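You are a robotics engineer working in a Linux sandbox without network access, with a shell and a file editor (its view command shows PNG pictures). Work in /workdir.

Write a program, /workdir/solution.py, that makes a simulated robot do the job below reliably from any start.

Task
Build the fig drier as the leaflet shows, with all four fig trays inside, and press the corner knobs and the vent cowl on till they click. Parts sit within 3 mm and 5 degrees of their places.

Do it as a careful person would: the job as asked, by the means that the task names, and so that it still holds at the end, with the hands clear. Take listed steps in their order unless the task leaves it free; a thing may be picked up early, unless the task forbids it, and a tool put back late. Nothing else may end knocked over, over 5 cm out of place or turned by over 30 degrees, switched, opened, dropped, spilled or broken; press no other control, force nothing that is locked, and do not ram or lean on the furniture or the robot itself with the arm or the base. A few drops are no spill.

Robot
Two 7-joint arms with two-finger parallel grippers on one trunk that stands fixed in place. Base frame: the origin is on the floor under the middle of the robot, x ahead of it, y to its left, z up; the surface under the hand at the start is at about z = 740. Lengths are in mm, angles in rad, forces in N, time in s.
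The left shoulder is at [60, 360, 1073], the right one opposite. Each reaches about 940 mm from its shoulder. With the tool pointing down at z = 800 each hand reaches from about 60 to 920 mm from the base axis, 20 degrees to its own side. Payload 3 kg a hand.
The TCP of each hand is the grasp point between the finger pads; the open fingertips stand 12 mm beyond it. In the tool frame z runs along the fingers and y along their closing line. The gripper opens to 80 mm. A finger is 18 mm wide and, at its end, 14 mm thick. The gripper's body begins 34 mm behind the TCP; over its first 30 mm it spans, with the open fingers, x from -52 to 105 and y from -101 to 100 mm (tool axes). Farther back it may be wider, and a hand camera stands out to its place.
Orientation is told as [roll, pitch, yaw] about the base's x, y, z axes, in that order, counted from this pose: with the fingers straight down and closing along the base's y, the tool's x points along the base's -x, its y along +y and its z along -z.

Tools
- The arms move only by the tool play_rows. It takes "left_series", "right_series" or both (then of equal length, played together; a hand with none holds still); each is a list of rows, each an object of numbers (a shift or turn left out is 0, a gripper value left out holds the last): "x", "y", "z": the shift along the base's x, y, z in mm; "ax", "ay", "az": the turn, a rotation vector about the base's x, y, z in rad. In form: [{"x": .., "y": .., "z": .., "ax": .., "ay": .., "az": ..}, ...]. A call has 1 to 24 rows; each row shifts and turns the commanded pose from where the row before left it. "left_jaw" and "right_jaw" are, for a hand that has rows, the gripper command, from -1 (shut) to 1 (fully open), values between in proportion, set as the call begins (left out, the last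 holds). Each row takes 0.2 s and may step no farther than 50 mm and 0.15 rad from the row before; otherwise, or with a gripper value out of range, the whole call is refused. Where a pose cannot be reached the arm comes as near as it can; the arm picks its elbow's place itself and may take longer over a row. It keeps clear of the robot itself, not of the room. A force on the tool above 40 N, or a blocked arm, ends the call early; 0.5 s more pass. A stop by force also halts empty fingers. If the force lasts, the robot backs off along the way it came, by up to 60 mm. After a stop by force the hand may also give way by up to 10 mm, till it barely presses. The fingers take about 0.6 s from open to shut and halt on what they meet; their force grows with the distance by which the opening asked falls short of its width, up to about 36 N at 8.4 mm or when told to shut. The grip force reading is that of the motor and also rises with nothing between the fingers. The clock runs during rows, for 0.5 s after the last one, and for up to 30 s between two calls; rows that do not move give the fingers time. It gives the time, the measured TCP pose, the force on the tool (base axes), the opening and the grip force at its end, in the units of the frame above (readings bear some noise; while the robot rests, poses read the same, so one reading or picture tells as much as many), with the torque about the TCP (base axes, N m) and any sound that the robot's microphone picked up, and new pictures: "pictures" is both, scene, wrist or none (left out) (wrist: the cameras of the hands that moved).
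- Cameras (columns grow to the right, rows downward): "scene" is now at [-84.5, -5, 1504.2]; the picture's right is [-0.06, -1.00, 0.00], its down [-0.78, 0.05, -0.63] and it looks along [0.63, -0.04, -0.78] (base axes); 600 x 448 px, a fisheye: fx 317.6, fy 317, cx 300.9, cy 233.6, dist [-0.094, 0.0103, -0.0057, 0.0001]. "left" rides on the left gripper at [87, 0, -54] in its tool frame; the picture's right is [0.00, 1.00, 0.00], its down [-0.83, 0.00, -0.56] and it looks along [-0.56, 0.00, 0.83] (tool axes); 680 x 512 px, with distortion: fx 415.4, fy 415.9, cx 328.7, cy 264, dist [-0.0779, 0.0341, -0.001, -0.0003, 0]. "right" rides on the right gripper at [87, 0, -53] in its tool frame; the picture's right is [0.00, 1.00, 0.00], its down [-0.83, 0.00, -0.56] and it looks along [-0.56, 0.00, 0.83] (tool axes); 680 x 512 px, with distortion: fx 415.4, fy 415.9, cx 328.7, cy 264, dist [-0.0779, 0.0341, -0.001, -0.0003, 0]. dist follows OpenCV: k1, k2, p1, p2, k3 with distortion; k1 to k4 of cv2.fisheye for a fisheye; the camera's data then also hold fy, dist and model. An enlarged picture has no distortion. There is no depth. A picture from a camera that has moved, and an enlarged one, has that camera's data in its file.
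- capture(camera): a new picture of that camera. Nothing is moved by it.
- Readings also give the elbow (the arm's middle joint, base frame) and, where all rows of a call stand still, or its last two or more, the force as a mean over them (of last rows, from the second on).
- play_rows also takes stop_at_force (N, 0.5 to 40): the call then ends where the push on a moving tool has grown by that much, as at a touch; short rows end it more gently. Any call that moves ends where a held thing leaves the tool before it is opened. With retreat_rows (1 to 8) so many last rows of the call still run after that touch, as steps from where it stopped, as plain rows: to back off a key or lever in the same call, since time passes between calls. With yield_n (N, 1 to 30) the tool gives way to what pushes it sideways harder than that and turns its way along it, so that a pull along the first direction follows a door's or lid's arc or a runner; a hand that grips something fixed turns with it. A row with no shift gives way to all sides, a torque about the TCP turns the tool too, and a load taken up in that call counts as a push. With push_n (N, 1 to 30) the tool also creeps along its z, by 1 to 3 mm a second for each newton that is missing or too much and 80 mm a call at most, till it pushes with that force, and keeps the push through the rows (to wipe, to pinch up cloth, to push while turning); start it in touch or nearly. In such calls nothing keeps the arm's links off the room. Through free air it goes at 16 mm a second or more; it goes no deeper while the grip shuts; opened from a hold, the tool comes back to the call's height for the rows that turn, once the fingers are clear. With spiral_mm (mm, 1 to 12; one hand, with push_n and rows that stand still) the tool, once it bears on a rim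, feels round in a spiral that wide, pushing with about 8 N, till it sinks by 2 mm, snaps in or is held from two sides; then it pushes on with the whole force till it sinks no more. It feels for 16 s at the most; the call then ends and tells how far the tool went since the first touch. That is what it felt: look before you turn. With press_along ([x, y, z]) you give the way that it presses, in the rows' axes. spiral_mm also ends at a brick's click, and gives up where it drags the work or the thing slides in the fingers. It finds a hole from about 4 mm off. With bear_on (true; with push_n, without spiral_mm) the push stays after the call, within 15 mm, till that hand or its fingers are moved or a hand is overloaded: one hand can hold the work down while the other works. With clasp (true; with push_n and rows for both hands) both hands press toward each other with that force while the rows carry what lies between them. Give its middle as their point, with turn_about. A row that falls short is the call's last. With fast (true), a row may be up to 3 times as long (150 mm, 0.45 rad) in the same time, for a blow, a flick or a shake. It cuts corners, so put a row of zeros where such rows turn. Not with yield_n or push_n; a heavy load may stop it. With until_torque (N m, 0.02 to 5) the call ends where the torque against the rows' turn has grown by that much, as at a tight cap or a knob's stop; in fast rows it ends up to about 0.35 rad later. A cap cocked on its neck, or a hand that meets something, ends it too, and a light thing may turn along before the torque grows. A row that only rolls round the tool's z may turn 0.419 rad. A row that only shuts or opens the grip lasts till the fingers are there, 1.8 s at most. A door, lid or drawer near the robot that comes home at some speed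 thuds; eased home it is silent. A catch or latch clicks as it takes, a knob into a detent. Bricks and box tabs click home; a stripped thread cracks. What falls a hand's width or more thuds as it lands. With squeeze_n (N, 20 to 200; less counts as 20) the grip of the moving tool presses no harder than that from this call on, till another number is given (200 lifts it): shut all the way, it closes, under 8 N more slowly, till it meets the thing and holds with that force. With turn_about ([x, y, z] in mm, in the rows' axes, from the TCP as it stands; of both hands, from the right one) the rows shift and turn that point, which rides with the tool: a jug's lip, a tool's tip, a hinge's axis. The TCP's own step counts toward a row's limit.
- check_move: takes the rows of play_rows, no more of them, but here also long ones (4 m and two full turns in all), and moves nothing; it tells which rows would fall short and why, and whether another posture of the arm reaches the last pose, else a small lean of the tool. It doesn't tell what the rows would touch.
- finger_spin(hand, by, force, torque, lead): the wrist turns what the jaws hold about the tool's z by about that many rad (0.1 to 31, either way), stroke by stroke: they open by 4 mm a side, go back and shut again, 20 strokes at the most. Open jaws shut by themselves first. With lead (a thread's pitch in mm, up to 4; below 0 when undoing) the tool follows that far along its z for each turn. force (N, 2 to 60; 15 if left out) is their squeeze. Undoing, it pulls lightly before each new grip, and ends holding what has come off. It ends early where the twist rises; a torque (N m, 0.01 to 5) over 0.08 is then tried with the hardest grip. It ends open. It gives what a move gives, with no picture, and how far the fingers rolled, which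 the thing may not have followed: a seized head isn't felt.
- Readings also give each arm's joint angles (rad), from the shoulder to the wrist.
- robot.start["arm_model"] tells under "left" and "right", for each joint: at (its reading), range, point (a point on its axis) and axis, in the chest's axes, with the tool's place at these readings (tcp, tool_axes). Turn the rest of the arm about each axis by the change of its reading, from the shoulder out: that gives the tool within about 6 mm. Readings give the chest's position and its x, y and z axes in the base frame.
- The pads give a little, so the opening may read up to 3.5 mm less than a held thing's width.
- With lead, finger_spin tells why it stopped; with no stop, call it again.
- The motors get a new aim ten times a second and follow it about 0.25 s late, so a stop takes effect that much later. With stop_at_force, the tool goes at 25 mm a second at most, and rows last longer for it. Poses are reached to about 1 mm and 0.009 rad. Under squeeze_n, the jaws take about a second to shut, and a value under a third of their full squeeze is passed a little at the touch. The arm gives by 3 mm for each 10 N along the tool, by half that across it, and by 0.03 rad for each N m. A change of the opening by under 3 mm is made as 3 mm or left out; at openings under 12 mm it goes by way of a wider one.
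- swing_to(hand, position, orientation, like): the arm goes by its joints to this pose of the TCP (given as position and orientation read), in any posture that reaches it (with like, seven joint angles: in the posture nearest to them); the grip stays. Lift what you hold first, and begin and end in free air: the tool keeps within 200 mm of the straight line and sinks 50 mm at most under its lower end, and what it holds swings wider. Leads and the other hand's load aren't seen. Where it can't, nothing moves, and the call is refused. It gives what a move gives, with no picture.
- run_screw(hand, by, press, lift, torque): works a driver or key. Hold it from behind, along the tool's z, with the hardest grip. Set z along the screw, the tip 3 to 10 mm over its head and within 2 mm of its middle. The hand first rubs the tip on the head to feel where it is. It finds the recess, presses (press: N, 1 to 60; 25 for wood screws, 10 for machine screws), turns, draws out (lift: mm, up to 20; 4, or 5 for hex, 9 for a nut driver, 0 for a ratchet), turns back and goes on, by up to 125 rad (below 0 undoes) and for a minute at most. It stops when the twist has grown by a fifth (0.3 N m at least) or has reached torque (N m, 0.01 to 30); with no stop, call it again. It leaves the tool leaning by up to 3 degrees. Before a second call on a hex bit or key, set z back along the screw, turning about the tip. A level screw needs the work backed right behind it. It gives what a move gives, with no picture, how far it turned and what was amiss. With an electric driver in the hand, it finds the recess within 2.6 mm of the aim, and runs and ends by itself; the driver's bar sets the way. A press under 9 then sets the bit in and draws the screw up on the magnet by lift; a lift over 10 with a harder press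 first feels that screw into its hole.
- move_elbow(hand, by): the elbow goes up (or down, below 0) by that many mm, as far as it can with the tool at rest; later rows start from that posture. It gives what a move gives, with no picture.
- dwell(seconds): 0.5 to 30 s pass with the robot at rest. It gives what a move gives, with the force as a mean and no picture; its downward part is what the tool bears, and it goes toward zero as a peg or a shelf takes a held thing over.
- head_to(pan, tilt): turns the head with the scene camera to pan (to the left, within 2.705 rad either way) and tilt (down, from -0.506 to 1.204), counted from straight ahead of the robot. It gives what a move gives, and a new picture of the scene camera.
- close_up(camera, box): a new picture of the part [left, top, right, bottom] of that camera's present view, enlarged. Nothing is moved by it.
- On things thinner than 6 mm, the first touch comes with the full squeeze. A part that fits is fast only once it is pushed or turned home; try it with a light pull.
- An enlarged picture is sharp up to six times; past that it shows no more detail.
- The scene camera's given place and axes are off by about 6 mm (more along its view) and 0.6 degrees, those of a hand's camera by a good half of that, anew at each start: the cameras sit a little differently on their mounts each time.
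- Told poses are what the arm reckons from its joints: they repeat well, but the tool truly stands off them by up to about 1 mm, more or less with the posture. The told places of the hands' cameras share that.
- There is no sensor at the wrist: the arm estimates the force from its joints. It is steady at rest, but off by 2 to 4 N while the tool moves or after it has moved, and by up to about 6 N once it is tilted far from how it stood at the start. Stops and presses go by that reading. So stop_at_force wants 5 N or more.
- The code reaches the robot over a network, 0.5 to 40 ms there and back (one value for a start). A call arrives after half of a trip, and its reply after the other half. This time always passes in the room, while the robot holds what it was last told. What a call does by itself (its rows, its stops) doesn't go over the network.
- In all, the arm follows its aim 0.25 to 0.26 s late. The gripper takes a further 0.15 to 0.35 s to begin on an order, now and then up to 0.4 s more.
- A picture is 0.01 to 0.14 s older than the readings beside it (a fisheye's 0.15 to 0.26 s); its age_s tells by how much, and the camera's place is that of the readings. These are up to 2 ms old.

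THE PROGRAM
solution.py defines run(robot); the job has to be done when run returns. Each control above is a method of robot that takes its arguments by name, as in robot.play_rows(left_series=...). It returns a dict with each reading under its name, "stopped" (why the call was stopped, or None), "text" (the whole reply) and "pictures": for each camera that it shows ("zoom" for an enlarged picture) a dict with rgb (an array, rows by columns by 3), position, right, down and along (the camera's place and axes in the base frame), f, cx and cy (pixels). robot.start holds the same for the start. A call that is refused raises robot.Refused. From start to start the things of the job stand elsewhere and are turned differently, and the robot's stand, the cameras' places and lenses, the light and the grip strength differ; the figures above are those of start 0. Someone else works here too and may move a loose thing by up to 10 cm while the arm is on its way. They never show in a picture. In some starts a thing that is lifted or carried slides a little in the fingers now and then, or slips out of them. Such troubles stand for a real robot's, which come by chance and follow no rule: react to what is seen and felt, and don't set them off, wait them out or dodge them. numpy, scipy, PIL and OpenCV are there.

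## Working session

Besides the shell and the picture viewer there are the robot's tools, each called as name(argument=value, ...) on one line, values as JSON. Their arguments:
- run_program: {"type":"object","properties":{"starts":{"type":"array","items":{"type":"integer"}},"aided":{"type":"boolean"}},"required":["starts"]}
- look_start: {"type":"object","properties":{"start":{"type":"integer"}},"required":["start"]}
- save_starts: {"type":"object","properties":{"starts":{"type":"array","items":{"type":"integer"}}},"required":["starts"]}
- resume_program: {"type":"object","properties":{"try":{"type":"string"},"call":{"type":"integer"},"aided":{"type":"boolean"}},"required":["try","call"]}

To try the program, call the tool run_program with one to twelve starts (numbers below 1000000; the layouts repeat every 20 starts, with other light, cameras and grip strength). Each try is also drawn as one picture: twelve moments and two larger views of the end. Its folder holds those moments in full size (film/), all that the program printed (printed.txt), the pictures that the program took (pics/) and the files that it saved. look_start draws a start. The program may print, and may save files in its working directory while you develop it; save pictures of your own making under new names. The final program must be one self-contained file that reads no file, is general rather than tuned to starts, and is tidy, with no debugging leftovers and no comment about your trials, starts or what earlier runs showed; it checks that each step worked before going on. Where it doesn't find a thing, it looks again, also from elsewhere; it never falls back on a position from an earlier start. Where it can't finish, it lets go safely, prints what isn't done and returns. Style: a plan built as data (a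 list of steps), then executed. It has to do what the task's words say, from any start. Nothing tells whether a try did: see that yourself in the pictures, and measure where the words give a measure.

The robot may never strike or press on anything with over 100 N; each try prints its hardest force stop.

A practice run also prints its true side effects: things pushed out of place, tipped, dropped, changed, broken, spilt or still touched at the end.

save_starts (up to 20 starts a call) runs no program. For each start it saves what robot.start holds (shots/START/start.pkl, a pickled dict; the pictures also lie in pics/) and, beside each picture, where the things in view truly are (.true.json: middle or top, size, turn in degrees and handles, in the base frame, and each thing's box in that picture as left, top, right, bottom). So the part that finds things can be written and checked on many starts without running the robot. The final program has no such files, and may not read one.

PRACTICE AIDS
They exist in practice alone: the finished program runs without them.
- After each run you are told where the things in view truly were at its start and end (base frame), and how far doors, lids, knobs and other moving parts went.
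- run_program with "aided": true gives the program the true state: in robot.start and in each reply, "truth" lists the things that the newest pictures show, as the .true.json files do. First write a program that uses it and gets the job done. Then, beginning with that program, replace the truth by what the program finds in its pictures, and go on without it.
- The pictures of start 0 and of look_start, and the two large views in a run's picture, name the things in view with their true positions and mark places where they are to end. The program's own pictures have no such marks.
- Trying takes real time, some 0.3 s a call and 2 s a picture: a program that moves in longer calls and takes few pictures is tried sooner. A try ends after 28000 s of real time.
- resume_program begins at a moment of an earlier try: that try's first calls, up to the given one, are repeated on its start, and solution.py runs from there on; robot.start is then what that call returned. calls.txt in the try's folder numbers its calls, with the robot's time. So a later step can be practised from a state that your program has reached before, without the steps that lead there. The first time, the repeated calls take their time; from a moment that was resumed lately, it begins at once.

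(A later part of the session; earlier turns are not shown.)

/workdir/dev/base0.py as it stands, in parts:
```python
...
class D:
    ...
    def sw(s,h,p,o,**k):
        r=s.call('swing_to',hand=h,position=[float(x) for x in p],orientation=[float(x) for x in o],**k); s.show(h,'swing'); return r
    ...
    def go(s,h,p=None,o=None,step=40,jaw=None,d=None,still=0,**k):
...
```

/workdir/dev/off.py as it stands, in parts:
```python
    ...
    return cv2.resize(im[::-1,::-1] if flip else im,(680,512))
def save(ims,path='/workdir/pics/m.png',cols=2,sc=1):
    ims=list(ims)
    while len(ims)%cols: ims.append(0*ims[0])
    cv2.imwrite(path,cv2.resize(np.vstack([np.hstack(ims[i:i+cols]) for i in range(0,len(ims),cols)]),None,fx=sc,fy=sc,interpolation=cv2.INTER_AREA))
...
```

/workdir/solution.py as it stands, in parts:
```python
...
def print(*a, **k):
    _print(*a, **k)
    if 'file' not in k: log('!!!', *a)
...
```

```bash
cd /workdir && wc runs/009_start0/log.txt; grep -v -E "calibrate_hand|candidates" runs/009_start0/log.txt | sed -n '1,135p' | cut -c1-210
```

```text
  300  6828 41927 runs/009_start0/log.txt
0 ===== 0 find the parts 0s
1 go<park<head_views l t3.8 16 [-149.6  546.9   55.3] -> [328.9, 620.1, 1049.5] [-0.005, -0.002, -0.002] F [0.3, -0.8, 0.5] w 80.0  
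2 go<park<head_views r t6.3 10 [-178.6 -268.3   34.3] -> [329.9, -620.2, 1049.6] [0.002, -0.002, 0.002] F [-0.6, 1.6, 2.0] w 80.0  
6    part drier roof [ 616.63 -283.64  736.89   90.36] true [623.0, -284.0] z740.0 yaw-89.0 tilt0
6    part drier base [750.88 -64.97 737.48   6.51] true [759.0, -65.0] z740.0 yaw7.0 tilt0
6    part rack [ 820.01 -304.73  737.29   91.44] 
6    part side frame [ 822.03 -385.2   759.29   91.44] true [835.0, -384.0] z748.0 yaw-90.0 tilt0
6    part side frame [ 817.99 -224.25  759.29  -88.56] true [835.0, -236.0] z748.0 yaw90.0 tilt0
6    part fly screen [ 820.64 -329.72  742.29   91.44] true [835.0, -330.0] z745.0 yaw0.0 tilt0
6    part fly screen [ 819.39 -279.73  742.29   91.44] true [835.0, -280.0] z745.0 yaw0.0 tilt0
6    part fig tray [788.84 149.13 737.8  106.28] true [798.0, 152.0] z740.0 yaw106.0 tilt0
6    part fig tray [611.   151.72 737.16  94.71] true [616.0, 154.0] z740.0 yaw-85.0 tilt0
6    part fig tray [608.98 372.62 737.96 173.03] true [615.0, 377.0] z740.0 yaw173.0 tilt0
6    part fig tray [818.13 338.68 738.58  19.58] true [828.0, 343.0] z740.0 yaw-160.0 tilt0
6    part corner knob [ 571.16 -496.18  739.93  142.69] true [580.0, -500.0] z740.0 yaw2.0 tilt0
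6    part corner knob [ 545.83 -106.72  739.94  170.36] true [552.0, -106.0] z740.0 yaw-34.0 tilt0
6    part corner knob [ 813.08 -453.57  739.95  152.95] true [827.0, -459.0] z740.0 yaw3.0 tilt0
6    part vent cowl [951.38 -15.05 740.04 179.18] true [624.0, -561.0] z740.0 yaw54.0 tilt0
6    mounts [0. 0. 0. 0. 0. 0.] [0. 0. 0. 0. 0. 0.] [0. 0. 0. 0. 0. 0.]
6 ===== 1 calibrate the right hand's camera 22s
7 go<travel<visit r t22.4 13 [226.73 336.56 -74.6 ] -> [556.4, -283.2, 974.8] [0.0, 0.0, 0.002] F [0.0, 0.6, 1.5] w 80.0  
20 ===== 2 calibrate the left hand's camera 53s
21 go<park<travel r t41.9 23 [-329.  -334.9   85.9] -> [328.6, -619.6, 1050.0] [-0.002, 0.0, -0.007] F [-0.3, 1.8, 2.0] w 80.0  
22 go<travel<visit l t44.6 11 [ 220.08 -247.48  -74.5 ] -> [549.8, 373.0, 975.0] [0.0, 0.002, 0.0] F [-1.4, 0.2, -1.0] w 80.0  
35 ===== 3 take stock of the parts 84s
36 go<park<head_views l t64.1 23 [-321.   238.9   83.5] -> [329.6, 621.3, 1049.8] [0.002, 0.0, 0.011] F [0.3, -0.4, -0.4] w 80.0  
41 go<travel<sweep r t81.1 13 [371.4 179.6 -10. ] -> [700.1, -440.3, 1039.5] [0.005, -0.002, 0.002] F [-1.9, 0.0, -0.9] w 80.0  
42    part drier roof [ 622.9  -282.4   739.07   90.51] true [623.0, -284.0] z740.0 yaw-89.0 tilt0
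42    part drier base [759.44 -63.23 738.21   6.58] true [759.0, -65.0] z740.0 yaw7.0 tilt0
42    part rack [ 834.18 -303.72  739.36   89.67] 
42    part side frame [ 833.72 -384.22  761.36   89.67] true [835.0, -384.0] z748.0 yaw-90.0 tilt0
42    part side frame [ 834.65 -223.22  761.36  -90.33] true [835.0, -236.0] z748.0 yaw90.0 tilt0
42    part fly screen [ 834.04 -328.72  744.36   89.67] true [835.0, -330.0] z745.0 yaw0.0 tilt0
42    part fly screen [ 834.33 -278.72  744.36   89.67] true [835.0, -280.0] z745.0 yaw0.0 tilt0
42    part fig tray [615.7  378.28 738.81 173.06] true [615.0, 377.0] z740.0 yaw173.0 tilt0
42    part fig tray [827.82 344.34 738.93  19.73] true [828.0, 343.0] z740.0 yaw-160.0 tilt0
42    part fig tray [796.71 153.37 739.39 106.4 ] true [798.0, 152.0] z740.0 yaw106.0 tilt0
42    part fig tray [616.7  155.53 739.37  94.87] true [616.0, 154.0] z740.0 yaw-85.0 tilt0
42    part corner knob [ 579.28 -497.79  739.99  142.9 ] true [580.0, -500.0] z740.0 yaw2.0 tilt0
42    part corner knob [ 552.77 -104.77  740.    170.58] true [552.0, -106.0] z740.0 yaw-34.0 tilt0
42    part corner knob [ 824.07 -455.19  740.    153.12] true [827.0, -459.0] z740.0 yaw3.0 tilt0
42    part vent cowl [ 618.31 -554.84  740.06  141.57] true [624.0, -561.0] z740.0 yaw54.0 tilt0
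42    part corner knob [ 920.92 -466.6   739.93  175.4 ] true [921.0, -467.0] z740.0 yaw43.0 tilt0
42    mounts [ 1.24 -0.78  4.15 -0.09  0.28  0.09] [-2.28 -0.67  0.91 -0.57 -0.08 -0.05] [-0.67 -4.47 -4.19  0.1  -0.12 -0.01]
42 ===== 4 draw the base within reach 118s
43 go<travel<visit r t84.4 12 [ -0.66 377.07 -64.43] -> [699.7, -63.6, 975.4] [-0.005, -0.002, 0.007] F [-1.4, 1.3, 0.5] w 80.0  
45 go<travel<visit r t92.3 24 [-87.74 -50.99  -0.33] -> [611.6, -114.1, 975.5] [0.003, 0.005, 2.976] F [-0.3, 0.9, 0.6] w 80.0  
47 set_jaws<pick<shift r t93.7 2 [0. 0. 0.] -> [611.6, -114.0, 975.5] [0.003, 0.005, 2.976] F [-0.3, 0.9, 0.6] w 41.9  
48 go<pick<shift r t95.7 7 [ -59.67    8.9  -185.51] -> [551.4, -104.8, 790.5] [0.003, -0.005, 2.974] F [-0.1, 1.3, 0.8] w 41.9  
49   fit sight<pick KNOB q=0.10 [ 546.36 -106.2   740.03   -0.      0.    170.58] d [5.32 2.   0.05 0.   0.   0.  ] true [595.0, -107.0] z740.0 yaw-33.0 tilt2
49 !!! draw the base within reach: the corner knob is not where it was
50 go<travel<visit r t101.0 24 [127.15  35.72 184.57] -> [679.1, -68.6, 974.9] [-0.006, 0.005, 0.405] F [0.5, 0.9, 3.4] w 41.9  
51 go<travel<visit r t102.3 4 [20.08  5.64  0.  ] -> [699.3, -63.0, 974.4] [-0.003, -0.002, -0.003] F [-2.6, 0.1, 2.6] w 41.9  
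53 go<travel<visit r t110.3 24 [-88.18 -51.92   0.67] -> [611.1, -116.4, 975.6] [-0.002, 0.009, 2.981] F [-1.7, 1.9, 1.8] w 41.9  
55 go<travel<visit r t115.7 24 [87.68 52.82 -0.53] -> [699.0, -62.9, 975.4] [0.003, -0.006, 0.0] F [-2.8, 0.3, 3.2] w 41.9  
57 go<travel<visit r t123.6 24 [-24.8  -54.21  -0.33] -> [674.9, -118.7, 975.6] [-0.002, 0.004, 2.978] F [-0.3, 3.3, 3.5] w 41.9  
59 set_jaws<pick<shift r t124.6 2 [0. 0. 0.] -> [675.0, -118.6, 975.7] [-0.002, 0.004, 2.976] F [-0.2, 3.4, 3.5] w 41.9  
60 go<pick<shift r t126.7 7 [ -60.45   11.53 -185.73] -> [614.6, -106.9, 790.1] [0.0, -0.005, 2.976] F [0.3, 0.2, 2.2] w 41.9  
61   fit sight<pick KNOB q=0.79 [ 615.05 -107.04  739.26   -0.01   -0.    170.58] d [-0.5  -0.11 -0.71 -0.    0.01  0.  ] true [615.0, -108.0] z740.0 yaw-32.0 tilt0
62 go<settle<pick r t127.4 1 [  0.45  -0.14 -13.84] -> [615.2, -106.5, 775.5] [0.0, -0.005, 2.976] F [-1.4, 1.7, 1.2] w 41.9  
63 go<settle<pick r t128.2 1 [-0.15 -0.54  0.76] -> [615.4, -108.0, 776.9] [-0.002, 0.005, 2.976] F [-1.5, 1.8, 1.6] w 41.9  
64 go<settle<pick r t128.9 1 [-0.35  0.96 -0.64] -> [615.2, -106.8, 776.7] [-0.002, 0.005, 2.976] F [-0.6, 2.0, 0.7] w 41.9  
65 go<settle<pick r t129.6 1 [-0.15 -0.24 -0.44] -> [614.4, -106.9, 775.6] [0.0, -0.005, 2.984] F [-1.0, 2.6, 1.7] w 41.9  
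66 feel<pick<shift r t131.1 5 [  0.65  -0.14 -21.34] -> [615.3, -106.4, 754.6] [0.007, 0.006, 2.977] F [-0.4, 0.5, 1.9] w 41.9  
67 go<settle<pick r t131.8 1 [-0.25 -0.64 -0.34] -> [615.6, -106.9, 754.4] [-0.002, -0.005, 2.976] F [-0.9, 0.9, 1.8] w 41.9  
68 go<settle<pick r t132.6 1 [-0.55 -0.14 -0.14] -> [614.1, -106.7, 754.4] [-0.001, 0.003, 2.977] F [-1.2, 1.3, 1.4] w 41.9  
69 go<settle<pick r t133.3 1 [ 0.95 -0.34 -0.14] -> [615.2, -107.9, 754.3] [-0.001, 0.003, 2.976] F [-1.8, 2.1, 1.5] w 41.9  
70 go<settle<pick r t134.0 1 [-0.15  0.86 -0.04] -> [615.3, -106.9, 754.3] [-0.002, -0.005, 2.976] F [-1.0, 1.7, 1.9] w 41.9  
71 set_jaws<pick<shift r t135.8 2 [0. 0. 0.] -> [615.2, -106.9, 754.3] [-0.002, -0.005, 2.976] F [-1.0, 1.7, 1.9] w 20.8  
72 go<pick<shift r t136.9 3 [ 0.  0. 30.] -> [615.7, -106.7, 784.4] [0.0, -0.007, 2.976] F [-1.4, 1.2, 2.3] w 20.8  
73   adjust adjust_<sight_load KNOB q=0.68 [ 0.64 -1.25  0.29 -0.21  1.02  0.  ] [ 615.45 -105.33  769.69   -0.95   -0.23  170.51] true [615.0, -107.0] z770.0 yaw-32.0 tilt1
74 go<travel<put_down r t141.5 20 [  12.15 -335.05  -17.63] -> [627.5, -442.0, 766.1] [0.005, -0.018, 1.835] F [-0.9, -0.4, 1.7] w 20.5  
75   adjust adjust_<sight_load KNOB q=0.66 [ 0.17  1.24 -0.57  0.14 -2.43  0.  ] [ 627.08 -440.62  750.86    2.39   -1.51  105.12] true [627.0, -442.0] z751.0 yaw-95.0 tilt1
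76 go<settle<put_down r t142.5 1 [ 1.59  0.42 -5.75] -> [629.1, -440.5, 760.7] [0.0, 0.03, 1.836] F [-0.1, 0.0, 2.5] w 20.5  
77 go<settle<put_down r t143.2 1 [-0.01 -1.08 -0.35] -> [629.0, -442.3, 760.1] [-0.002, 0.021, 1.827] F [-0.5, 2.1, -0.2] w 20.5  
78 go<settle<put_down r t144.0 1 [0.09 0.72 0.25] -> [628.9, -441.3, 760.8] [0.005, 0.024, 1.834] F [-0.5, 0.9, 1.9] w 20.5  
79 go<settle<put_down r t144.7 1 [ 0.19 -0.28 -0.45] -> [629.0, -441.4, 760.3] [0.005, 0.024, 1.834] F [0.3, 0.7, 1.0] w 20.5  
80 feel<put_down<shift r t146.3 5 [ 0.09 -0.18 -6.95] -> [629.0, -441.7, 755.0] [-0.003, 0.026, 1.834] F [-0.4, 0.4, 0.8] w 20.5 STOP stopped in row 5 (right hand): the force on the tool changed by as much as w
81 set_jaws<let_go<put_down r t147.6 2 [0. 0. 0.] -> [628.9, -441.7, 755.0] [-0.003, 0.026, 1.834] F [-0.5, 0.4, 0.9] w 41.6  
82 go<put_down<shift r t148.7 3 [ 0.  0. 35.] -> [628.7, -442.1, 789.6] [-0.003, 0.026, 1.833] F [-1.8, 1.3, 1.8] w 41.6  
83 go<travel<visit r t153.4 20 [ 70.29 378.37 185.47] -> [698.8, -63.8, 975.5] [-0.002, -0.005, 0.0] F [0.7, 0.8, 0.2] w 41.6  
85 set_jaws<draw_base<site_base r t155.1 2 [0. 0. 0.] -> [698.6, -63.6, 975.6] [-0.002, -0.005, 0.0] F [0.6, 0.9, 0.2] w 79.7  
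86 go<travel<draw_base r t157.4 9 [  46.48   -5.89 -161.2 ] -> [745.4, -69.9, 815.7] [0.005, 0.005, 0.402] F [-2.3, -0.2, 1.6] w 79.7  
87   fit sight<draw_base BASE q=0.91 [758.66 -63.33 740.47   0.04  -0.08   6.5 ] d [-0.2   0.32  1.47  0.03 -0.08  0.05] true [759.0, -65.0] z740.0 yaw7.0 tilt0
88 go<draw_base<site_base r t158.4 1 [ -0.59   0.68 -36.86] -> [744.4, -68.5, 777.4] [-0.002, -0.004, 0.403] F [-3.3, 0.3, 1.4] w 79.7  
89 feel<draw_base<site_base r t160.5 7 [  0.41  -0.72 -12.56] -> [745.1, -69.6, 770.6] [0.0, -0.002, 0.403] F [-3.3, 0.8, -0.3] w 79.7 STOP stopped in row 7 (right hand): the force on the tool changed by as muc
90 go<draw_base<site_base r t161.6 3 [ 0.  0. -6.] -> [745.2, -69.6, 770.5] [0.0, -0.002, 0.403] F [-8.8, -2.0, 10.9] w 79.7  
91 go<draw_base<site_base r t163.9 9 [-82.33  -0.3    0.  ] -> [666.7, -69.0, 770.5] [0.0, -0.01, 0.401] F [3.6, 2.9, 10.1] w 79.7  
92 go<draw_base<site_base r t165.2 4 [ 0.  0. 40.] -> [663.3, -69.6, 804.1] [-0.002, -0.003, 0.402] F [-1.6, 3.0, -1.9] w 79.7  
93 go<travel<visit r t167.5 9 [-46.97   5.97 170.97] -> [616.6, -63.8, 975.3] [0.005, 0.0, -0.005] F [-3.2, -0.1, 2.3] w 79.7  
94 ===== 5 peg side frame 1 into the base 215s
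95 go<travel<visit r t170.7 11 [ 157.12 -320.07   -0.23] -> [774.4, -384.1, 975.7] [-0.004, 0.003, -0.002] F [-0.7, -0.9, 1.1] w 79.7  
96   fit sight<visit FRAME q=0.72 [ 834.72 -389.24  761.8    -0.09   -0.     89.96] d [-5.02 -1.03  0.45 -0.06  0.06  0.29] true [835.0, -384.0] z748.0 yaw-90.0 tilt0
97 set_jaws<pick<take r t172.7 2 [0. 0. 0.] -> [774.3, -383.9, 975.6] [-0.004, 0.003, -0.002] F [-0.7, -1.0, 1.1] w 39.7  
98 go<pick<take r t173.9 3 [ 30.28  -5.18 -42.83] -> [803.6, -389.0, 932.6] [0.0, 0.0, -0.002] F [-0.9, 0.8, 3.5] w 39.7  
99   fit sight<pick FRAME q=0.78 [ 834.79 -389.07  762.04   -0.1    -0.03   89.91] d [ 0.17 -0.07  0.24 -0.02 -0.01 -0.06] true [835.0, -384.0] z748.0 yaw-90.0 tilt0
100 go<settle<pick r t174.8 1 [  1.     0.09 -12.6 ] -> [805.1, -389.3, 920.1] [0.0, -0.001, -0.002] F [-0.6, 1.1, 2.9] w 39.7  
101 go<settle<pick r t175.5 1 [-0.5   0.39 -0.1 ] -> [804.9, -389.2, 920.0] [0.0, 0.0, -0.002] F [-0.6, 1.1, 3.0] w 39.7  
102 go<settle<pick r t176.4 1 [-0.3   0.29 -0.  ] -> [803.9, -387.9, 919.8] [0.0, 0.0, -0.002] F [-2.3, -0.5, -0.3] w 39.7  
103 go<settle<pick r t177.1 1 [ 0.7  -1.01  0.2 ] -> [805.1, -389.0, 920.1] [0.0, 0.0, -0.002] F [-1.4, 0.7, 3.7] w 39.7  
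104 feel<pick<take r t178.6 5 [ -0.5    0.09 -22.1 ] -> [804.7, -388.7, 897.8] [0.0, -0.009, -0.002] F [-1.3, 1.4, 1.9] w 39.7  
105 go<settle<pick r t179.3 1 [-0.1  -0.21  0.2 ] -> [804.5, -389.6, 898.5] [0.0, 0.002, -0.002] F [-1.4, 1.0, 0.7] w 39.7  
106 go<settle<pick r t180.2 1 [ 0.1   0.69 -0.5 ] -> [804.7, -388.8, 897.7] [0.0, 0.0, -0.002] F [-0.9, 0.4, 1.6] w 39.7  
107 go<settle<pick r t180.9 1 [-0.1  -0.11  0.3 ] -> [804.6, -388.6, 898.7] [0.0, 0.0, -0.002] F [-1.5, 1.7, 1.2] w 39.7  
108 go<settle<pick r t181.6 1 [-0.   -0.31 -0.7 ] -> [804.5, -388.7, 897.7] [-0.009, -0.008, -0.002] F [-2.5, -0.4, 0.9] w 39.7  
109 set_jaws<pick<take r t182.9 2 [0. 0. 0.] -> [804.5, -389.6, 897.8] [-0.009, -0.008, -0.002] F [-1.3, 0.7, 1.2] w 15.7  
110 go<pick<take r t184.1 3 [ 0.  0. 30.] -> [804.1, -388.7, 927.0] [-0.009, -0.007, -0.002] F [0.4, 0.2, -1.1] w 15.7  
111   adjust adjust_<sight_load FRAME q=0.92 [ 0.43  0.66 -0.05  0.31  0.57 -0.03] [ 834.12 -388.6   790.86   -0.02    0.3    89.85] true [834.0, -383.0] z777.0 yaw-90.0 tilt0
112 go<travel<line_up r t188.9 21 [-37.08 304.44  18.46] -> [766.7, -84.4, 946.1] [-0.003, -0.007, 1.681] F [-1.7, 1.3, 0.9] w 15.7  
113   adjust adjust_<sight_load FRAME q=0.89 [ 0.75 -0.67  0.49 -0.05 -0.15  0.12] [ 763.03  -53.5   810.54   -0.13   -0.04 -173.6 ] true [757.0, -55.0] z797.0 yaw6.0 tilt0
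114   fit sight_drier<line_up DRIER q=0.94 [679.61 -63.53 740.08   0.02  -0.14   6.35] d [ 0.07 -0.17  0.66  0.01 -0.14  0.  ] true [680.0, -65.0] z740.0 yaw6.0 tilt0
115 go<travel<line_up r t189.8 1 [ -0.58  -0.91 -30.28] -> [766.1, -85.3, 916.8] [-0.009, -0.012, 1.681] F [-0.3, 0.9, 0.4] w 15.7  
116   adjust adjust_<sight_load FRAME q=0.88 [ 0.25  0.13 -0.27  0.05 -0.02 -0.07] [ 762.92  -53.35  781.14    0.29    0.45 -173.67] true [756.0, -55.0] z767.0 yaw6.0 tilt0
117   fit sight_drier<line_up DRIER q=0.94 [679.41 -63.76 739.89   0.04  -0.14   6.36] d [-0.22 -0.21 -0.19  0.02 -0.01  0.02] true [680.0, -65.0] z740.0 yaw6.0 tilt0
118 go<lower_in<stand_in r t190.6 1 [ 0.03 -0.52 -4.9 ] -> [766.3, -86.7, 910.9] [-0.007, -0.011, 1.681] F [-1.4, 0.2, 0.2] w 15.7  
119 go<settle<lower_in r t191.3 1 [-0.17  0.88 -1.  ] -> [766.3, -85.4, 910.0] [-0.006, 0.0, 1.681] F [-1.2, -0.4, 0.0] w 15.7  
120 go<settle<lower_in r t192.1 1 [-0.17 -0.42 -0.1 ] -> [766.3, -85.2, 910.6] [-0.007, -0.007, 1.681] F [-2.9, 0.5, 1.2] w 15.7  
121 go<settle<lower_in r t192.8 1 [-0.17 -0.62 -0.7 ] -> [765.4, -86.7, 909.6] [-0.007, -0.007, 1.681] F [-2.9, 1.0, 1.0] w 15.7  
122 go<settle<lower_in r t193.5 1 [0.73 0.88 0.3 ] -> [766.2, -85.6, 909.7] [-0.006, -0.007, 1.681] F [-1.8, 0.2, -0.6] w 15.7  
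123 feel<lower_in<stand_in r t195.2 6 [-0.07 -0.22 -8.8 ] -> [766.3, -85.3, 900.2] [-0.011, -0.011, 1.688] F [-0.2, 0.1, 1.2] w 15.7  
124 feel<stand_in<carry_out r t196.1 2 [-0.17 -0.52 -7.3 ] -> [766.2, -86.0, 893.6] [-0.01, -0.009, 1.679] F [-1.4, 1.1, 3.0] w 15.7  
125 set_jaws<let_go<release r t197.4 2 [0. 0. 0.] -> [766.0, -86.1, 893.3] [-0.01, -0.009, 1.679] F [0.7, -1.1, 2.5] w 39.7  
126 go<release<stand_in r t198.7 3 [ 0.  0. 30.] -> [766.1, -86.3, 923.7] [-0.01, -0.009, 1.679] F [-2.2, 1.4, 1.3] w 39.7  
127 go<travel<confirm r t199.6 2 [ 1.64 -5.22 64.39] -> [766.9, -91.0, 986.9] [0.0, -0.002, 1.681] F [-1.8, 1.8, 1.5] w 39.7  
128   fit sight_drier<confirm DRIER q=0.84 [679.48 -63.52 739.75   0.05   0.07   6.25] d [ 0.1   0.24 -0.14  0.02  0.21 -0.11] true [680.0, -65.0] z740.0 yaw6.0 tilt0
128   fit confirm<stand_in FRAME q=0.86 [ 763.17  -54.39  757.71   -0.09    0.11 -173.89] d [-0.16  0.02  0.06 -0.02  0.01 -0.14] true [757.0, -56.0] z744.0 yaw6.0 tilt0
128 ===== 6 peg side frame 2 into the base 259s
129 go<travel<visit r t203.3 15 [   7.75 -131.87  -11.83] -> [775.2, -222.5, 976.0] [0.005, 0.0, -0.007] F [1.2, 3.3, 2.1] w 39.7  
130   fit sight<visit FRAME q=0.78 [ 834.93 -228.92  762.23    0.08   -0.01  -90.19] d [5.69 0.32 0.88 0.05 0.05 0.15] true [835.0, -236.0] z748.0 yaw90.0 tilt0
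131 set_jaws<pick<take r t204.8 2 [0. 0. 0.] -> [775.2, -222.3, 975.8] [0.004, 0.0, -0.005] F [1.3, 3.3, 2.0] w 39.7  
132 go<pick<take r t205.9 3 [ 29.6   -6.63 -42.6 ] -> [805.3, -228.7, 933.2] [-0.002, 0.004, -0.005] F [-1.2, 0.3, 1.1] w 39.7  
133   fit sight<pick FRAME q=0.76 [ 834.47 -228.77  762.19    0.12    0.    -90.16] d [-0.14 -0.46 -0.04  0.02  0.03  0.03] true [835.0, -236.0] z748.0 yaw90.0 tilt0
134 go<settle<pick r t206.9 1 [ -1.    -0.17 -13.05] -> [803.7, -228.9, 920.3] [-0.002, -0.004, -0.004] F [-0.6, 0.1, 2.6] w 39.7  
135 go<settle<pick r t207.6 1 [ 0.6   0.03 -0.15] -> [804.2, -229.0, 920.5] [-0.002, -0.004, -0.005] F [-0.3, 0.7, 3.1] w 39.7  
136 go<settle<pick r t208.3 1 [ 0.1   0.13 -0.35] -> [804.8, -228.9, 919.8] [0.007, 0.005, 0.004] F [-0.3, -0.1, 1.7] w 39.7  
```

View /workdir/runs/009_start0/film.png

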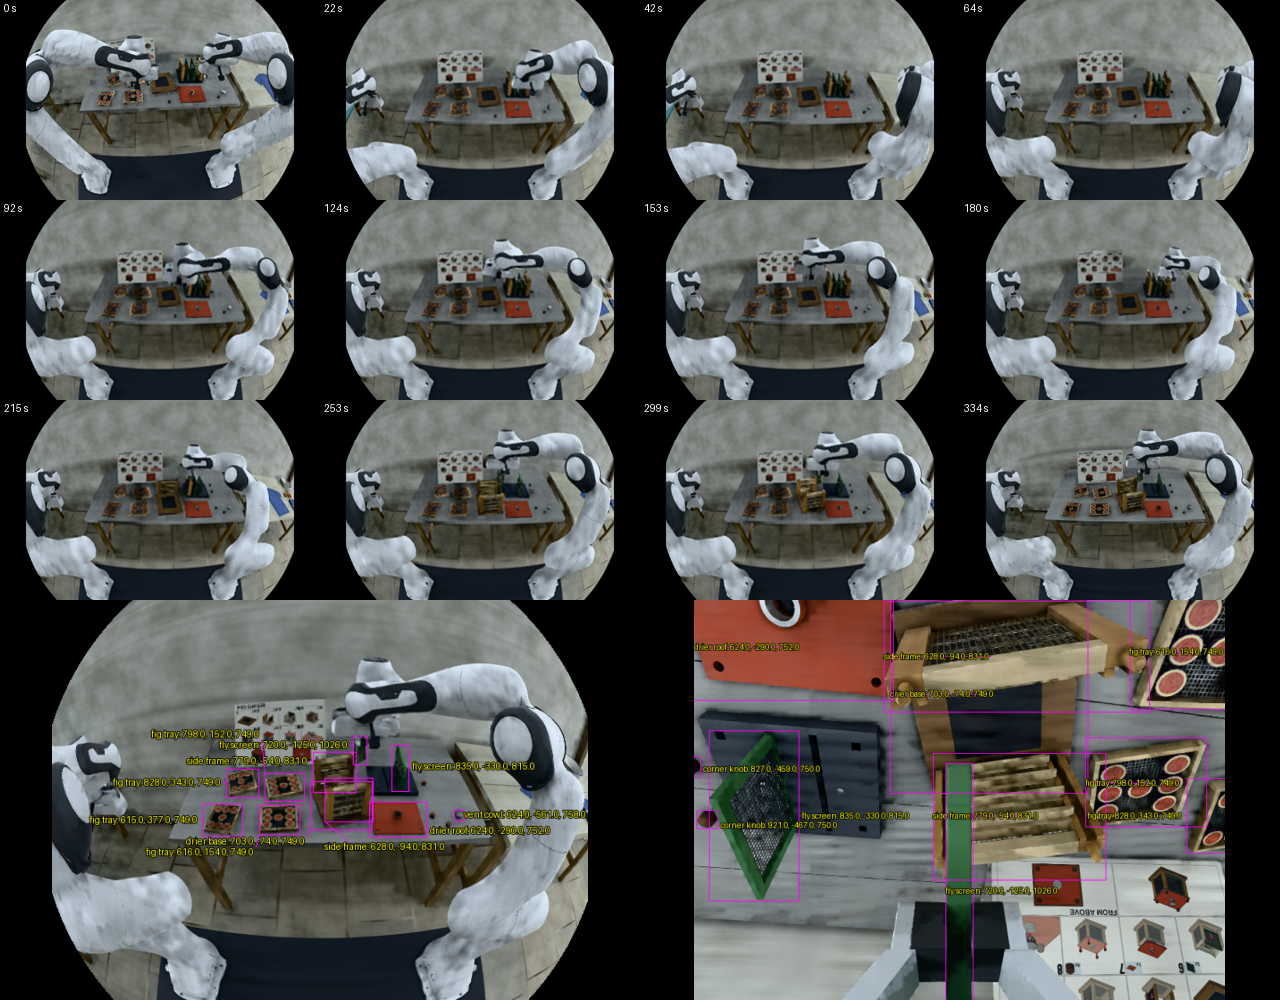

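```bash
cd /workdir && grep -v -E "calibrate_hand|candidates" runs/009_start0/log.txt | sed -n '170,232p' | cut -c1-200; ls runs/009_start0/*.jpg | tail -22 | tr '\n' ' '
```

```text
169 go<settle<pick r t239.8 1 [-0.54 -0.89 -0.65] -> [808.8, -280.3, 906.8] [0.0, 0.0, 0.002] F [-1.7, 0.8, 2.9] w 27.8  
170 go<settle<pick r t240.6 1 [0.46 1.11 0.15] -> [810.0, -278.8, 906.3] [0.0, 0.0, 0.002] F [-2.9, 2.4, 3.1] w 27.8  
171 go<settle<pick r t241.3 1 [-0.74 -0.39  0.65] -> [809.0, -278.7, 907.8] [0.0, 0.0, 0.002] F [-0.9, 1.3, 2.2] w 27.8  
172 feel<pick<take r t242.8 5 [  0.26  -0.49 -22.85] -> [809.5, -280.2, 883.5] [0.0, 0.009, -0.007] F [-0.4, -0.4, 2.5] w 27.8  
173 go<settle<pick r t243.5 1 [-0.24  1.01  1.45] -> [809.4, -278.9, 886.4] [0.0, -0.002, 0.003] F [-0.3, -1.3, 2.5] w 27.8  
174 go<settle<pick r t244.2 1 [-0.14 -0.29 -1.45] -> [809.6, -279.0, 884.7] [0.0, 0.0, 0.002] F [-0.6, -1.3, 0.6] w 27.8  
175 go<settle<pick r t244.9 1 [-0.34 -0.19  0.25] -> [808.5, -278.9, 884.6] [0.0, 0.0, -0.007] F [-0.9, -0.6, 2.2] w 27.8  
176 go<settle<pick r t245.7 1 [ 0.76 -0.29  0.35] -> [809.4, -280.2, 884.7] [0.0, 0.009, 0.002] F [-1.6, 1.4, 0.4] w 27.8  
177 set_jaws<pick<take r t247.0 2 [0. 0. 0.] -> [809.5, -280.1, 884.7] [0.002, 0.009, 0.002] F [-1.6, 1.4, 0.5] w 7.0  
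178 go<pick<take r t248.1 3 [ 0.  0. 30.] -> [809.1, -280.0, 914.8] [0.0, 0.009, 0.002] F [0.0, 2.3, 0.2] w 7.0  
179   adjust adjust_<sight_load SCREEN q=0.85 [ 0.48  1.23  1.34  0.02 -0.23  0.13] [ 833.9  -278.62  776.01    0.23    0.21   90.25] true [835.0, -280.0] z775.0 yaw0.0 tilt0
180 go<travel<line_up r t251.2 12 [-147.24  144.82  161.23] -> [662.9, -135.5, 1075.9] [0.0, -0.002, 0.103] F [-1.6, -0.3, 1.2] w 6.7  
181   adjust adjust_<sight_load SCREEN q=0.87 [ 0.16  0.01 -4.74  0.11  2.49  0.02] [ 683.07 -131.81  931.64    1.72    1.7    96.05] true [686.0, -133.0] z931.0 yaw6.0 tilt2
182   fit sight_drier<line_up DRIER q=0.72 [679.94 -63.29 740.12   0.1   -0.15   6.23] d [ 0.52  0.5   0.33 -0.03 -0.2   0.01] true [680.0, -65.0] z740.0 yaw7.0 tilt0
183 go<travel<line_up r t252.2 1 [ -2.02   0.9  -24.86] -> [660.2, -133.4, 1051.2] [-0.003, -0.042, 0.112] F [0.9, 0.4, 2.6] w 6.7  
184   adjust adjust_<sight_load SCREEN q=0.82 [ 1.64 -0.38 -2.2  -0.15  1.75 -0.16] [ 683.56 -130.41  905.01    1.04    1.48   96.39] true [687.0, -131.0] z909.0 yaw6.0 tilt1
185   fit sight_drier<line_up DRIER q=0.70 [679.77 -63.6  739.89   0.07  -0.13   6.24] d [-0.21 -0.29 -0.23 -0.03  0.02  0.02] true [680.0, -65.0] z740.0 yaw7.0 tilt0
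186 go<lower_in<stand_in r t253.2 1 [-0.85 -0.96 -2.27] -> [660.1, -135.3, 1049.1] [0.002, -0.068, 0.101] F [1.0, 1.3, 1.9] w 6.7  
187 go<settle<lower_in r t253.9 1 [-0.75  0.94 -2.17] -> [658.7, -134.3, 1046.7] [0.002, -0.075, 0.11] F [-1.8, 2.5, 1.9] w 6.7  
188 go<settle<lower_in r t254.6 1 [ 0.65 -0.06  0.23] -> [660.2, -134.1, 1046.9] [0.002, -0.075, 0.11] F [-1.7, 1.1, 1.4] w 6.7  
189 go<settle<lower_in r t255.3 1 [-0.85 -0.26  0.03] -> [658.5, -133.9, 1046.6] [0.002, -0.067, 0.11] F [-1.3, 0.4, 1.4] w 6.7  
190 go<settle<lower_in r t256.1 1 [ 0.85 -0.46  0.33] -> [659.7, -135.1, 1047.5] [0.002, -0.075, 0.11] F [-2.1, 1.2, 2.8] w 6.7  
191 feel<lower_in<stand_in r t258.0 7 [-0.35  0.74 -9.57] -> [658.9, -134.2, 1037.4] [0.002, -0.077, 0.11] F [-1.3, 1.9, 2.3] w 6.7  
192 feel<stand_in<carry_out r t260.1 24 [  0.32  -0.12 -95.04] -> [657.9, -134.2, 1016.5] [-0.005, -0.075, 0.11] F [-2.4, 0.5, 3.3] w 6.7 STOP stopped in row 8 (right hand): the force on the tool chan
193 feel<stand_in<carry_out r t265.4 24 [  1.24  -0.14 -94.09] -> [661.2, -132.6, 928.1] [-0.003, -0.086, 0.113] F [-5.0, 0.0, 10.2] w 7.0  
194 feel<stand_in<carry_out r t266.7 4 [  0.21  -0.02 -15.68] -> [663.2, -132.3, 926.2] [0.002, -0.108, 0.115] F [-3.6, 2.8, 7.1] w 7.0 STOP stopped in row 4 (right hand): the force on the tool change
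195 feel<stand_in<carry_out r t268.0 5 [ -3.85  -2.06 -19.47] -> [663.9, -132.1, 925.4] [0.003, -0.12, 0.115] F [-1.9, 1.8, 4.4] w 7.0 STOP stopped in row 4 (right hand): the force on the tool changed
196 feel<stand_in<carry_out r t269.1 5 [ -4.55  -2.26 -18.67] -> [664.3, -132.6, 925.6] [0.009, -0.108, 0.117] F [-1.2, 1.1, 4.8] w 7.0 STOP stopped in row 3 (right hand): the force on the tool change
197 go<stand_in<carry_out r t272.3 13 [ -4.95  -1.76 127.33] -> [658.8, -133.2, 1051.2] [-0.002, -0.058, 0.101] F [0.3, 2.6, 0.6] w 7.0  
197 !!! slide the back screen down: the fly screen jams
198 go<travel<line_up r t273.0 1 [ 0.22 -1.37  1.72] -> [659.4, -134.4, 1053.0] [-0.003, -0.075, 0.114] F [-1.0, -0.4, 1.9] w 7.0  
199   adjust adjust_<sight_load SCREEN q=0.37 [ 2.01 -0.63 -3.38  0.36  0.85  0.78] [ 687.57 -130.29  904.05    0.52    0.37   97.32] true [725.0, -127.0] z915.0 yaw7.0 tilt46
200   fit sight_drier<line_up DRIER q=0.23 [681.44 -62.01 737.3    0.1   -0.35   5.65] d [ 1.82  1.4  -2.59  0.02 -0.22 -0.59] true [703.0, -74.0] z740.0 yaw15.0 tilt0
201 go<lower_in<stand_in r t273.9 1 [-2.09  2.17 -3.61] -> [657.3, -132.8, 1049.9] [-0.005, -0.091, 0.085] F [0.8, 1.0, 0.0] w 7.0  
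202 go<settle<lower_in r t274.7 1 [ 0.01  0.57 -2.51] -> [657.1, -132.0, 1047.0] [-0.005, -0.091, 0.087] F [0.8, 1.3, 0.7] w 7.0  
203 go<settle<lower_in r t275.4 1 [ 0.21 -0.23  0.39] -> [657.2, -132.1, 1048.1] [0.003, -0.091, 0.085] F [0.2, 1.8, 0.6] w 7.0  
204 go<settle<lower_in r t276.1 1 [ 0.11 -0.13 -0.71] -> [657.5, -132.3, 1046.9] [-0.005, -0.089, 0.077] F [-1.4, -1.0, 1.5] w 7.0  
205 go<settle<lower_in r t276.8 1 [-0.19  0.07  0.49] -> [657.3, -132.2, 1047.6] [-0.005, -0.089, 0.086] F [-2.2, 1.2, 3.1] w 7.0  
206 feel<lower_in<stand_in r t278.7 7 [ 0.01 -0.03 -9.21] -> [657.3, -132.1, 1037.9] [-0.005, -0.089, 0.086] F [-1.3, 0.2, 1.9] w 7.0  
207 feel<stand_in<carry_out r t284.1 24 [  0.01  -0.1  -95.06] -> [658.0, -132.7, 944.7] [-0.003, -0.098, 0.08] F [2.6, 1.4, 7.5] w 7.0  
208 feel<stand_in<carry_out r t285.9 9 [  0.    -0.04 -35.65] -> [657.5, -131.1, 930.2] [-0.003, -0.157, 0.086] F [-2.7, 1.4, 3.2] w 7.0 STOP stopped in row 7 (right hand): the force on the tool chang
209 feel<stand_in<carry_out r t287.2 6 [ -0.19  -1.13 -23.01] -> [658.8, -131.2, 930.1] [0.004, -0.169, 0.082] F [-4.4, 0.1, 5.4] w 7.0 STOP stopped in row 4 (right hand): the force on the tool change
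210 feel<stand_in<carry_out r t288.6 6 [ -1.49  -1.03 -22.91] -> [660.5, -130.7, 929.0] [0.0, -0.175, 0.08] F [-3.7, 1.5, 6.0] w 7.0 STOP stopped in row 4 (right hand): the force on the tool changed b
211 feel<stand_in<carry_out r t289.9 6 [ -3.19  -1.53 -21.81] -> [661.0, -130.4, 927.9] [0.0, -0.178, 0.079] F [-4.5, 1.6, 7.5] w 7.0 STOP stopped in row 4 (right hand): the force on the tool changed 
212 go<stand_in<carry_out r t293.0 13 [ -3.69  -1.83 125.49] -> [657.2, -131.3, 1052.2] [-0.003, -0.079, 0.086] F [-1.1, 1.7, 0.3] w 7.0  
212 !!! slide the back screen down: the fly screen jams
213 go<travel<line_up r t293.7 1 [-0.79 -1.24  1.19] -> [656.8, -133.0, 1053.8] [-0.003, -0.091, 0.086] F [-1.4, 1.6, 1.0] w 7.0  
214   adjust adjust_<sight_load SCREEN q=0.31 [ 0.73  0.32 -2.26 -1.13  0.31 -0.58] [ 687.81 -132.29  902.99   -0.83    0.69   95.03] true [724.0, -128.0] z917.0 yaw5.0 tilt47
215   fit sight_drier<line_up DRIER q=0.27 [681.59 -61.21 737.33   0.17  -0.45   5.52] d [ 0.24  0.78  0.02  0.07 -0.1  -0.13] true [703.0, -74.0] z740.0 yaw15.0 tilt0
216 go<lower_in<stand_in r t294.7 1 [-0.68  0.95 -2.35] -> [655.8, -132.4, 1051.6] [0.012, -0.099, 0.093] F [-0.9, 1.4, 0.5] w 7.0  
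217 go<settle<lower_in r t295.4 1 [ 0.32  0.35 -2.15] -> [655.8, -131.1, 1049.3] [0.021, -0.099, 0.093] F [-1.2, -1.8, 2.7] w 7.0  
218 go<settle<lower_in r t296.1 1 [ 0.32 -0.95  0.15] -> [656.8, -132.3, 1049.1] [0.012, -0.098, 0.092] F [-1.2, 0.6, 2.8] w 7.0  
219 go<settle<lower_in r t296.9 1 [-0.68  0.25  0.35] -> [656.2, -132.1, 1049.5] [0.021, -0.098, 0.092] F [-0.8, 1.6, 1.7] w 7.0  
220 go<settle<lower_in r t297.6 1 [-0.08  0.05 -0.05] -> [656.2, -132.1, 1049.5] [0.012, -0.096, 0.092] F [-1.0, 2.5, 2.0] w 7.0  
221 feel<lower_in<stand_in r t299.5 7 [-0.08  0.05 -9.05] -> [656.3, -132.3, 1040.2] [0.021, -0.096, 0.093] F [1.0, 0.4, 3.9] w 7.0  
222 feel<stand_in<carry_out r t304.8 24 [ -0.13   0.18 -95.24] -> [656.7, -131.6, 947.4] [0.014, -0.113, 0.092] F [-0.6, 1.8, 8.1] w 7.0  
223 feel<stand_in<carry_out r t306.5 9 [ -0.05   0.07 -35.71] -> [658.5, -130.9, 937.9] [0.019, -0.173, 0.084] F [-2.4, 0.3, 0.8] w 7.0 STOP stopped in row 6 (right hand): the force on the tool change
224 feel<stand_in<carry_out r t308.1 8 [ -2.38  -1.15 -28.65] -> [657.7, -130.3, 930.4] [0.012, -0.176, 0.084] F [-3.9, -0.8, 3.9] w 7.0 STOP stopped in row 5 (right hand): the force on the tool chang
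225 feel<stand_in<carry_out r t309.3 6 [ -1.58  -1.75 -21.15] -> [658.4, -130.7, 929.7] [0.018, -0.176, 0.087] F [-1.8, 1.4, 5.6] w 7.0 STOP stopped in row 4 (right hand): the force on the tool change
226 feel<stand_in<carry_out r t310.6 6 [ -2.28  -1.35 -20.45] -> [658.8, -129.7, 929.1] [0.014, -0.175, 0.082] F [-2.5, 0.7, 4.4] w 7.0 STOP stopped in row 4 (right hand): the force on the tool change
227 go<stand_in<carry_out r t313.8 13 [ -2.68  -2.35 126.35] -> [656.4, -132.3, 1053.7] [0.016, -0.089, 0.1] F [-0.6, 0.4, 0.5] w 7.0  
227 !!! slide the back screen down: the fly screen jams
228 go<travel<line_up r t314.5 1 [-1.42 -0.26  1.74] -> [655.3, -132.5, 1054.8] [0.014, -0.096, 0.089] F [-2.5, 2.5, 1.1] w 7.0  
runs/009_start0/o0130_FRAME.jpg runs/009_start0/o0133_FRAME.jpg runs/009_start0/o0145_held_FRAME.jpg runs/009_start0/o0147_held_FRAME.jpg runs/009_start0/o0148_DRIER.jpg runs/009_start0/o0150_held_FRAME.jpg runs/009_start0/o0151_DRIER.jpg runs/009_start0/o0162_DRIER.jpg runs/009_start0/o0162_FRAME.jpg runs/009_start0/o0164_SCREEN.jpg runs/009_start0/o0167_SCREEN.jpg runs/009_start0/o0179_held_SCREEN.jpg runs/009_start0/o0181_held_SCREEN.jpg runs/009_start0/o0182_DRIER.jpg runs/009_start0/o0184_held_SCREEN.jpg runs/009_start0/o0185_DRIER.jpg runs/009_start0/o0199_held_SCREEN.jpg runs/009_start0/o0200_DRIER.jpg runs/009_start0/o0214_held_SCREEN.jpg runs/009_start0/o0215_DRIER.jpg runs/009_start0/o0229_held_SCREEN.jpg runs/009_start0/o0230_DRIER.jpg 
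```

```bash
cd /workdir && cat > dev/mt.py <<'EOF'
import sys,glob,cv2,numpy as np
# mt.py run cols scale n1 n2 ... (overlay numbers, or pN for raw picture N, or fN for film frame)
run=glob.glob('/workdir/runs/'+sys.argv[1]+'*')[0];cols=int(sys.argv[2]);sc=float(sys.argv[3]);ims=[]
for a in sys.argv[4:]:
    fs=sorted(glob.glob(f'{run}/pics/{int(a[1:]):03d}_*.png') if a[0]=='p' else glob.glob(f'{run}/film/{int(a[1:]):02d}*.png') if a[0]=='f' else glob.glob(f'{run}/o{int(a):04d}_*.jpg'))
    for f in fs:
        im=cv2.imread(f)
        if a[0]=='p' and im.shape[1]==680: im=im[::-1,::-1]
        im=cv2.resize(im,(680,512)).copy();cv2.putText(im,f.split('/')[-1],(4,16),0,.55,(255,255,0),2);ims.append(im)
while len(ims)%cols: ims.append(0*ims[0])
cv2.imwrite('/workdir/pics/m.png',cv2.resize(np.vstack([np.hstack(ims[i:i+cols]) for i in range(0,len(ims),cols)]),None,fx=sc,fy=sc,interpolation=cv2.INTER_AREA))
EOF
python3 dev/mt.py 009_start0 2 1 179 181 184 199
```

```text
(no output)
```

View /workdir/pics/m.png

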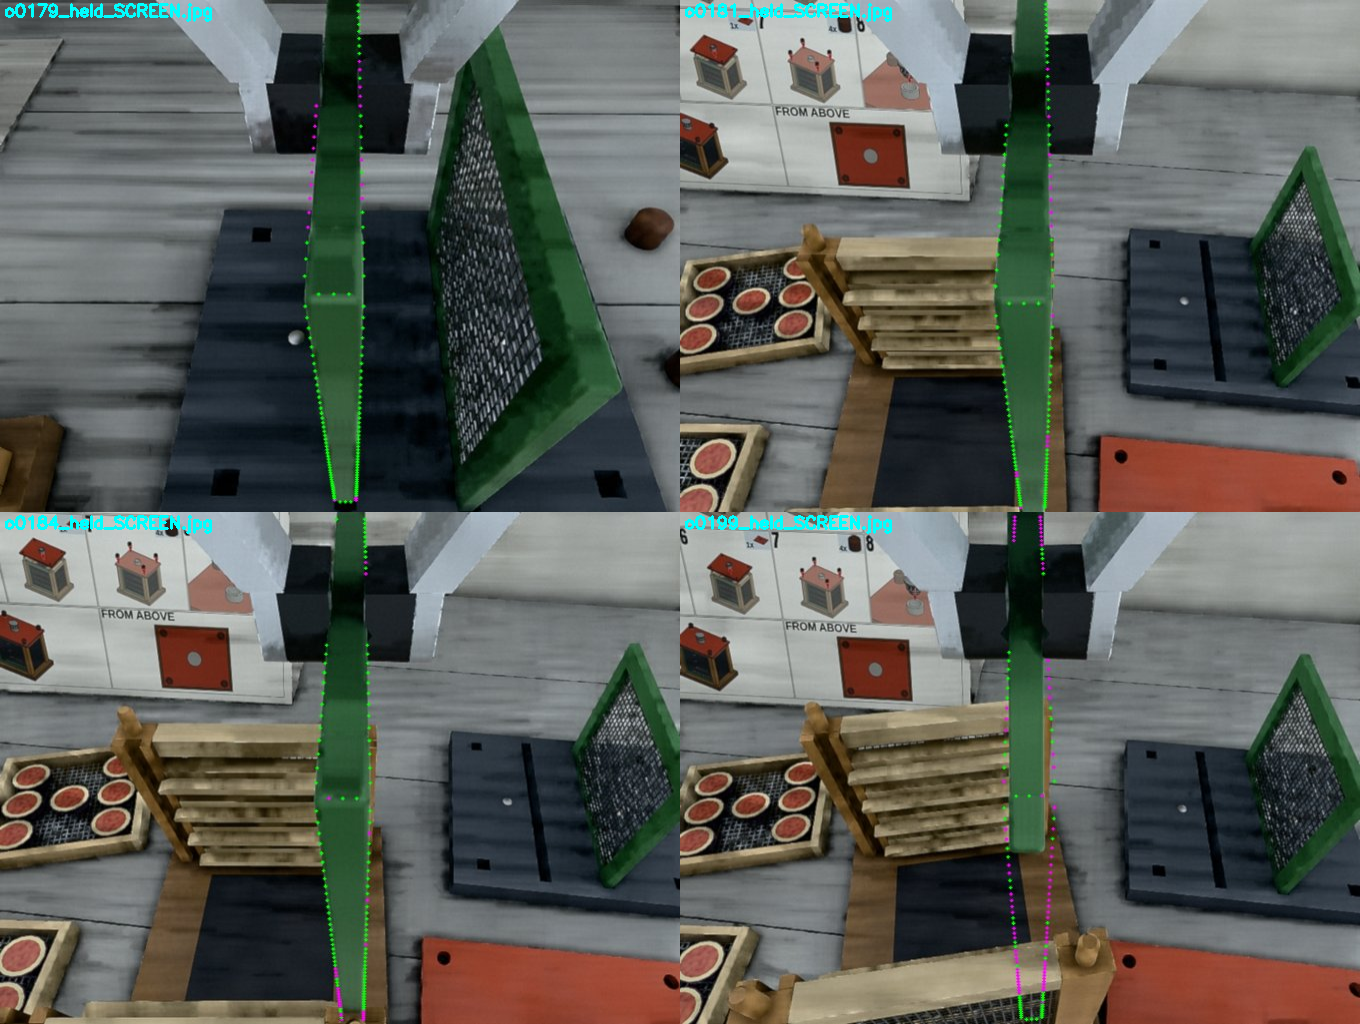

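```bash
cd /workdir && cat > dev/exp.py <<'EOF'
def run(robot):
    f=open('log.txt','w')
    d=D(robot); d.show=lambda *a:None
    d.sw('left',[330,620,1050],[0,0,0])
    d.go('right',[640,-100,1040],[0,0,0.1])
    p0=np.array(d.last['right_position']);o0=np.array(d.last['right_orientation']);q0=np.array(d.last['right_joint angles'])
    c=np.zeros(6)
    def st(tag,rows,**k):
        r=robot.play_rows(right_series=[dict(zip(['x','y','z','ax','ay','az'],map(float,list(x)+[0]*(6-len(x))))) for x in rows],**k)
        for x in rows: c[:len(x)]+=x
        e=np.r_[np.array(r['right_position'])-p0-c[:3],1000*(np.array(r['right_orientation'])-o0-c[3:])]
        print(tag,'err',*[f'{v:5.1f}' for v in e],'q',*[f'{v:4.0f}' for v in 1000*(np.array(r['right_joint angles'])-q0)],'F',r['right_wrist_force'],r['right_moment'],file=f)
    for s in (1,-1):
        for i in range(5): st(f'x{s:+}',[[s*.3]])
    for s in (1,-1):
        for i in range(4): st(f'y{s:+}',[[0,s*.3]])
    for s in (1,-1):
        for i in range(4): st(f'p{s:+}',[[0,0,0,0,s*.002]])
    for i in range(3): st('still',[[0]]*5)
    for i in range(3):
        st('up',[[0,0,2]]*2); st('dn',[[0,0,-2]]*2)
    for i in range(6): st('d1',[[0,0,-1]])
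    for i in range(3):
        st('out',[[2,2,4]]); st('in',[[-2,-2,-2]]); st('dn',[[0,0,-2]])
    for i in range(4): st('d20',[[0,0,-4]]*5)
EOF
cat dev/base0.py dev/exp.py > solution.py
```

```text
(no output)
```

run_program(starts=[0])

```text
start 0: the program ran to its end; ended at 51 s after 56 calls; force stops 0; side effects: none; picture: runs/010_start0/film.png
truly, at the start (base frame, mm): drier base middle [759.0, -65.0, 749.0], turned 7.0 degrees; side frame middle [835.0, -236.0, 835.0], turned 90.0 degrees; side frame middle [835.0, -384.0, 835.0], turned -90.0 degrees; fly screen middle [835.0, -280.0, 815.0], turned 0.0 degrees; fly screen middle [835.0, -330.0, 815.0], turned 0.0 degrees; fig tray middle [616.0, 154.0, 749.0], turned -85.0 degrees; fig tray middle [615.0, 377.0, 749.0], turned 173.0 degrees; fig tray middle [798.0, 152.0, 749.0], turned 106.0 degrees; fig tray middle [828.0, 343.0, 749.0], turned -160.0 degrees; drier roof middle [623.0, -284.0, 752.0], turned -89.0 degrees; corner knob middle [552.0, -106.0, 750.0], turned -34.0 degrees; corner knob middle [921.0, -467.0, 750.0], turned 43.0 degrees; corner knob middle [580.0, -500.0, 750.0], turned 2.0 degrees; corner knob middle [827.0, -459.0, 750.0], turned 3.0 degrees; vent cowl middle [624.0, -561.0, 758.0], turned 54.0 degrees
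truly, at the end (base frame, mm): drier base middle [759.0, -65.0, 749.0], turned 7.0 degrees; side frame middle [835.0, -236.0, 835.0], turned 90.0 degrees; side frame middle [835.0, -384.0, 835.0], turned -90.0 degrees; fly screen middle [835.0, -280.0, 815.0], turned 0.0 degrees; fly screen middle [835.0, -330.0, 815.0], turned 0.0 degrees; fig tray middle [616.0, 154.0, 749.0], turned -85.0 degrees; fig tray middle [615.0, 377.0, 749.0], turned 173.0 degrees; fig tray middle [798.0, 152.0, 749.0], turned 106.0 degrees; fig tray middle [828.0, 343.0, 749.0], turned -160.0 degrees; drier roof middle [623.0, -284.0, 752.0], turned -89.0 degrees; corner knob middle [552.0, -106.0, 750.0], turned -34.0 degrees; vent cowl middle [624.0, -561.0, 758.0], turned 54.0 degrees
```

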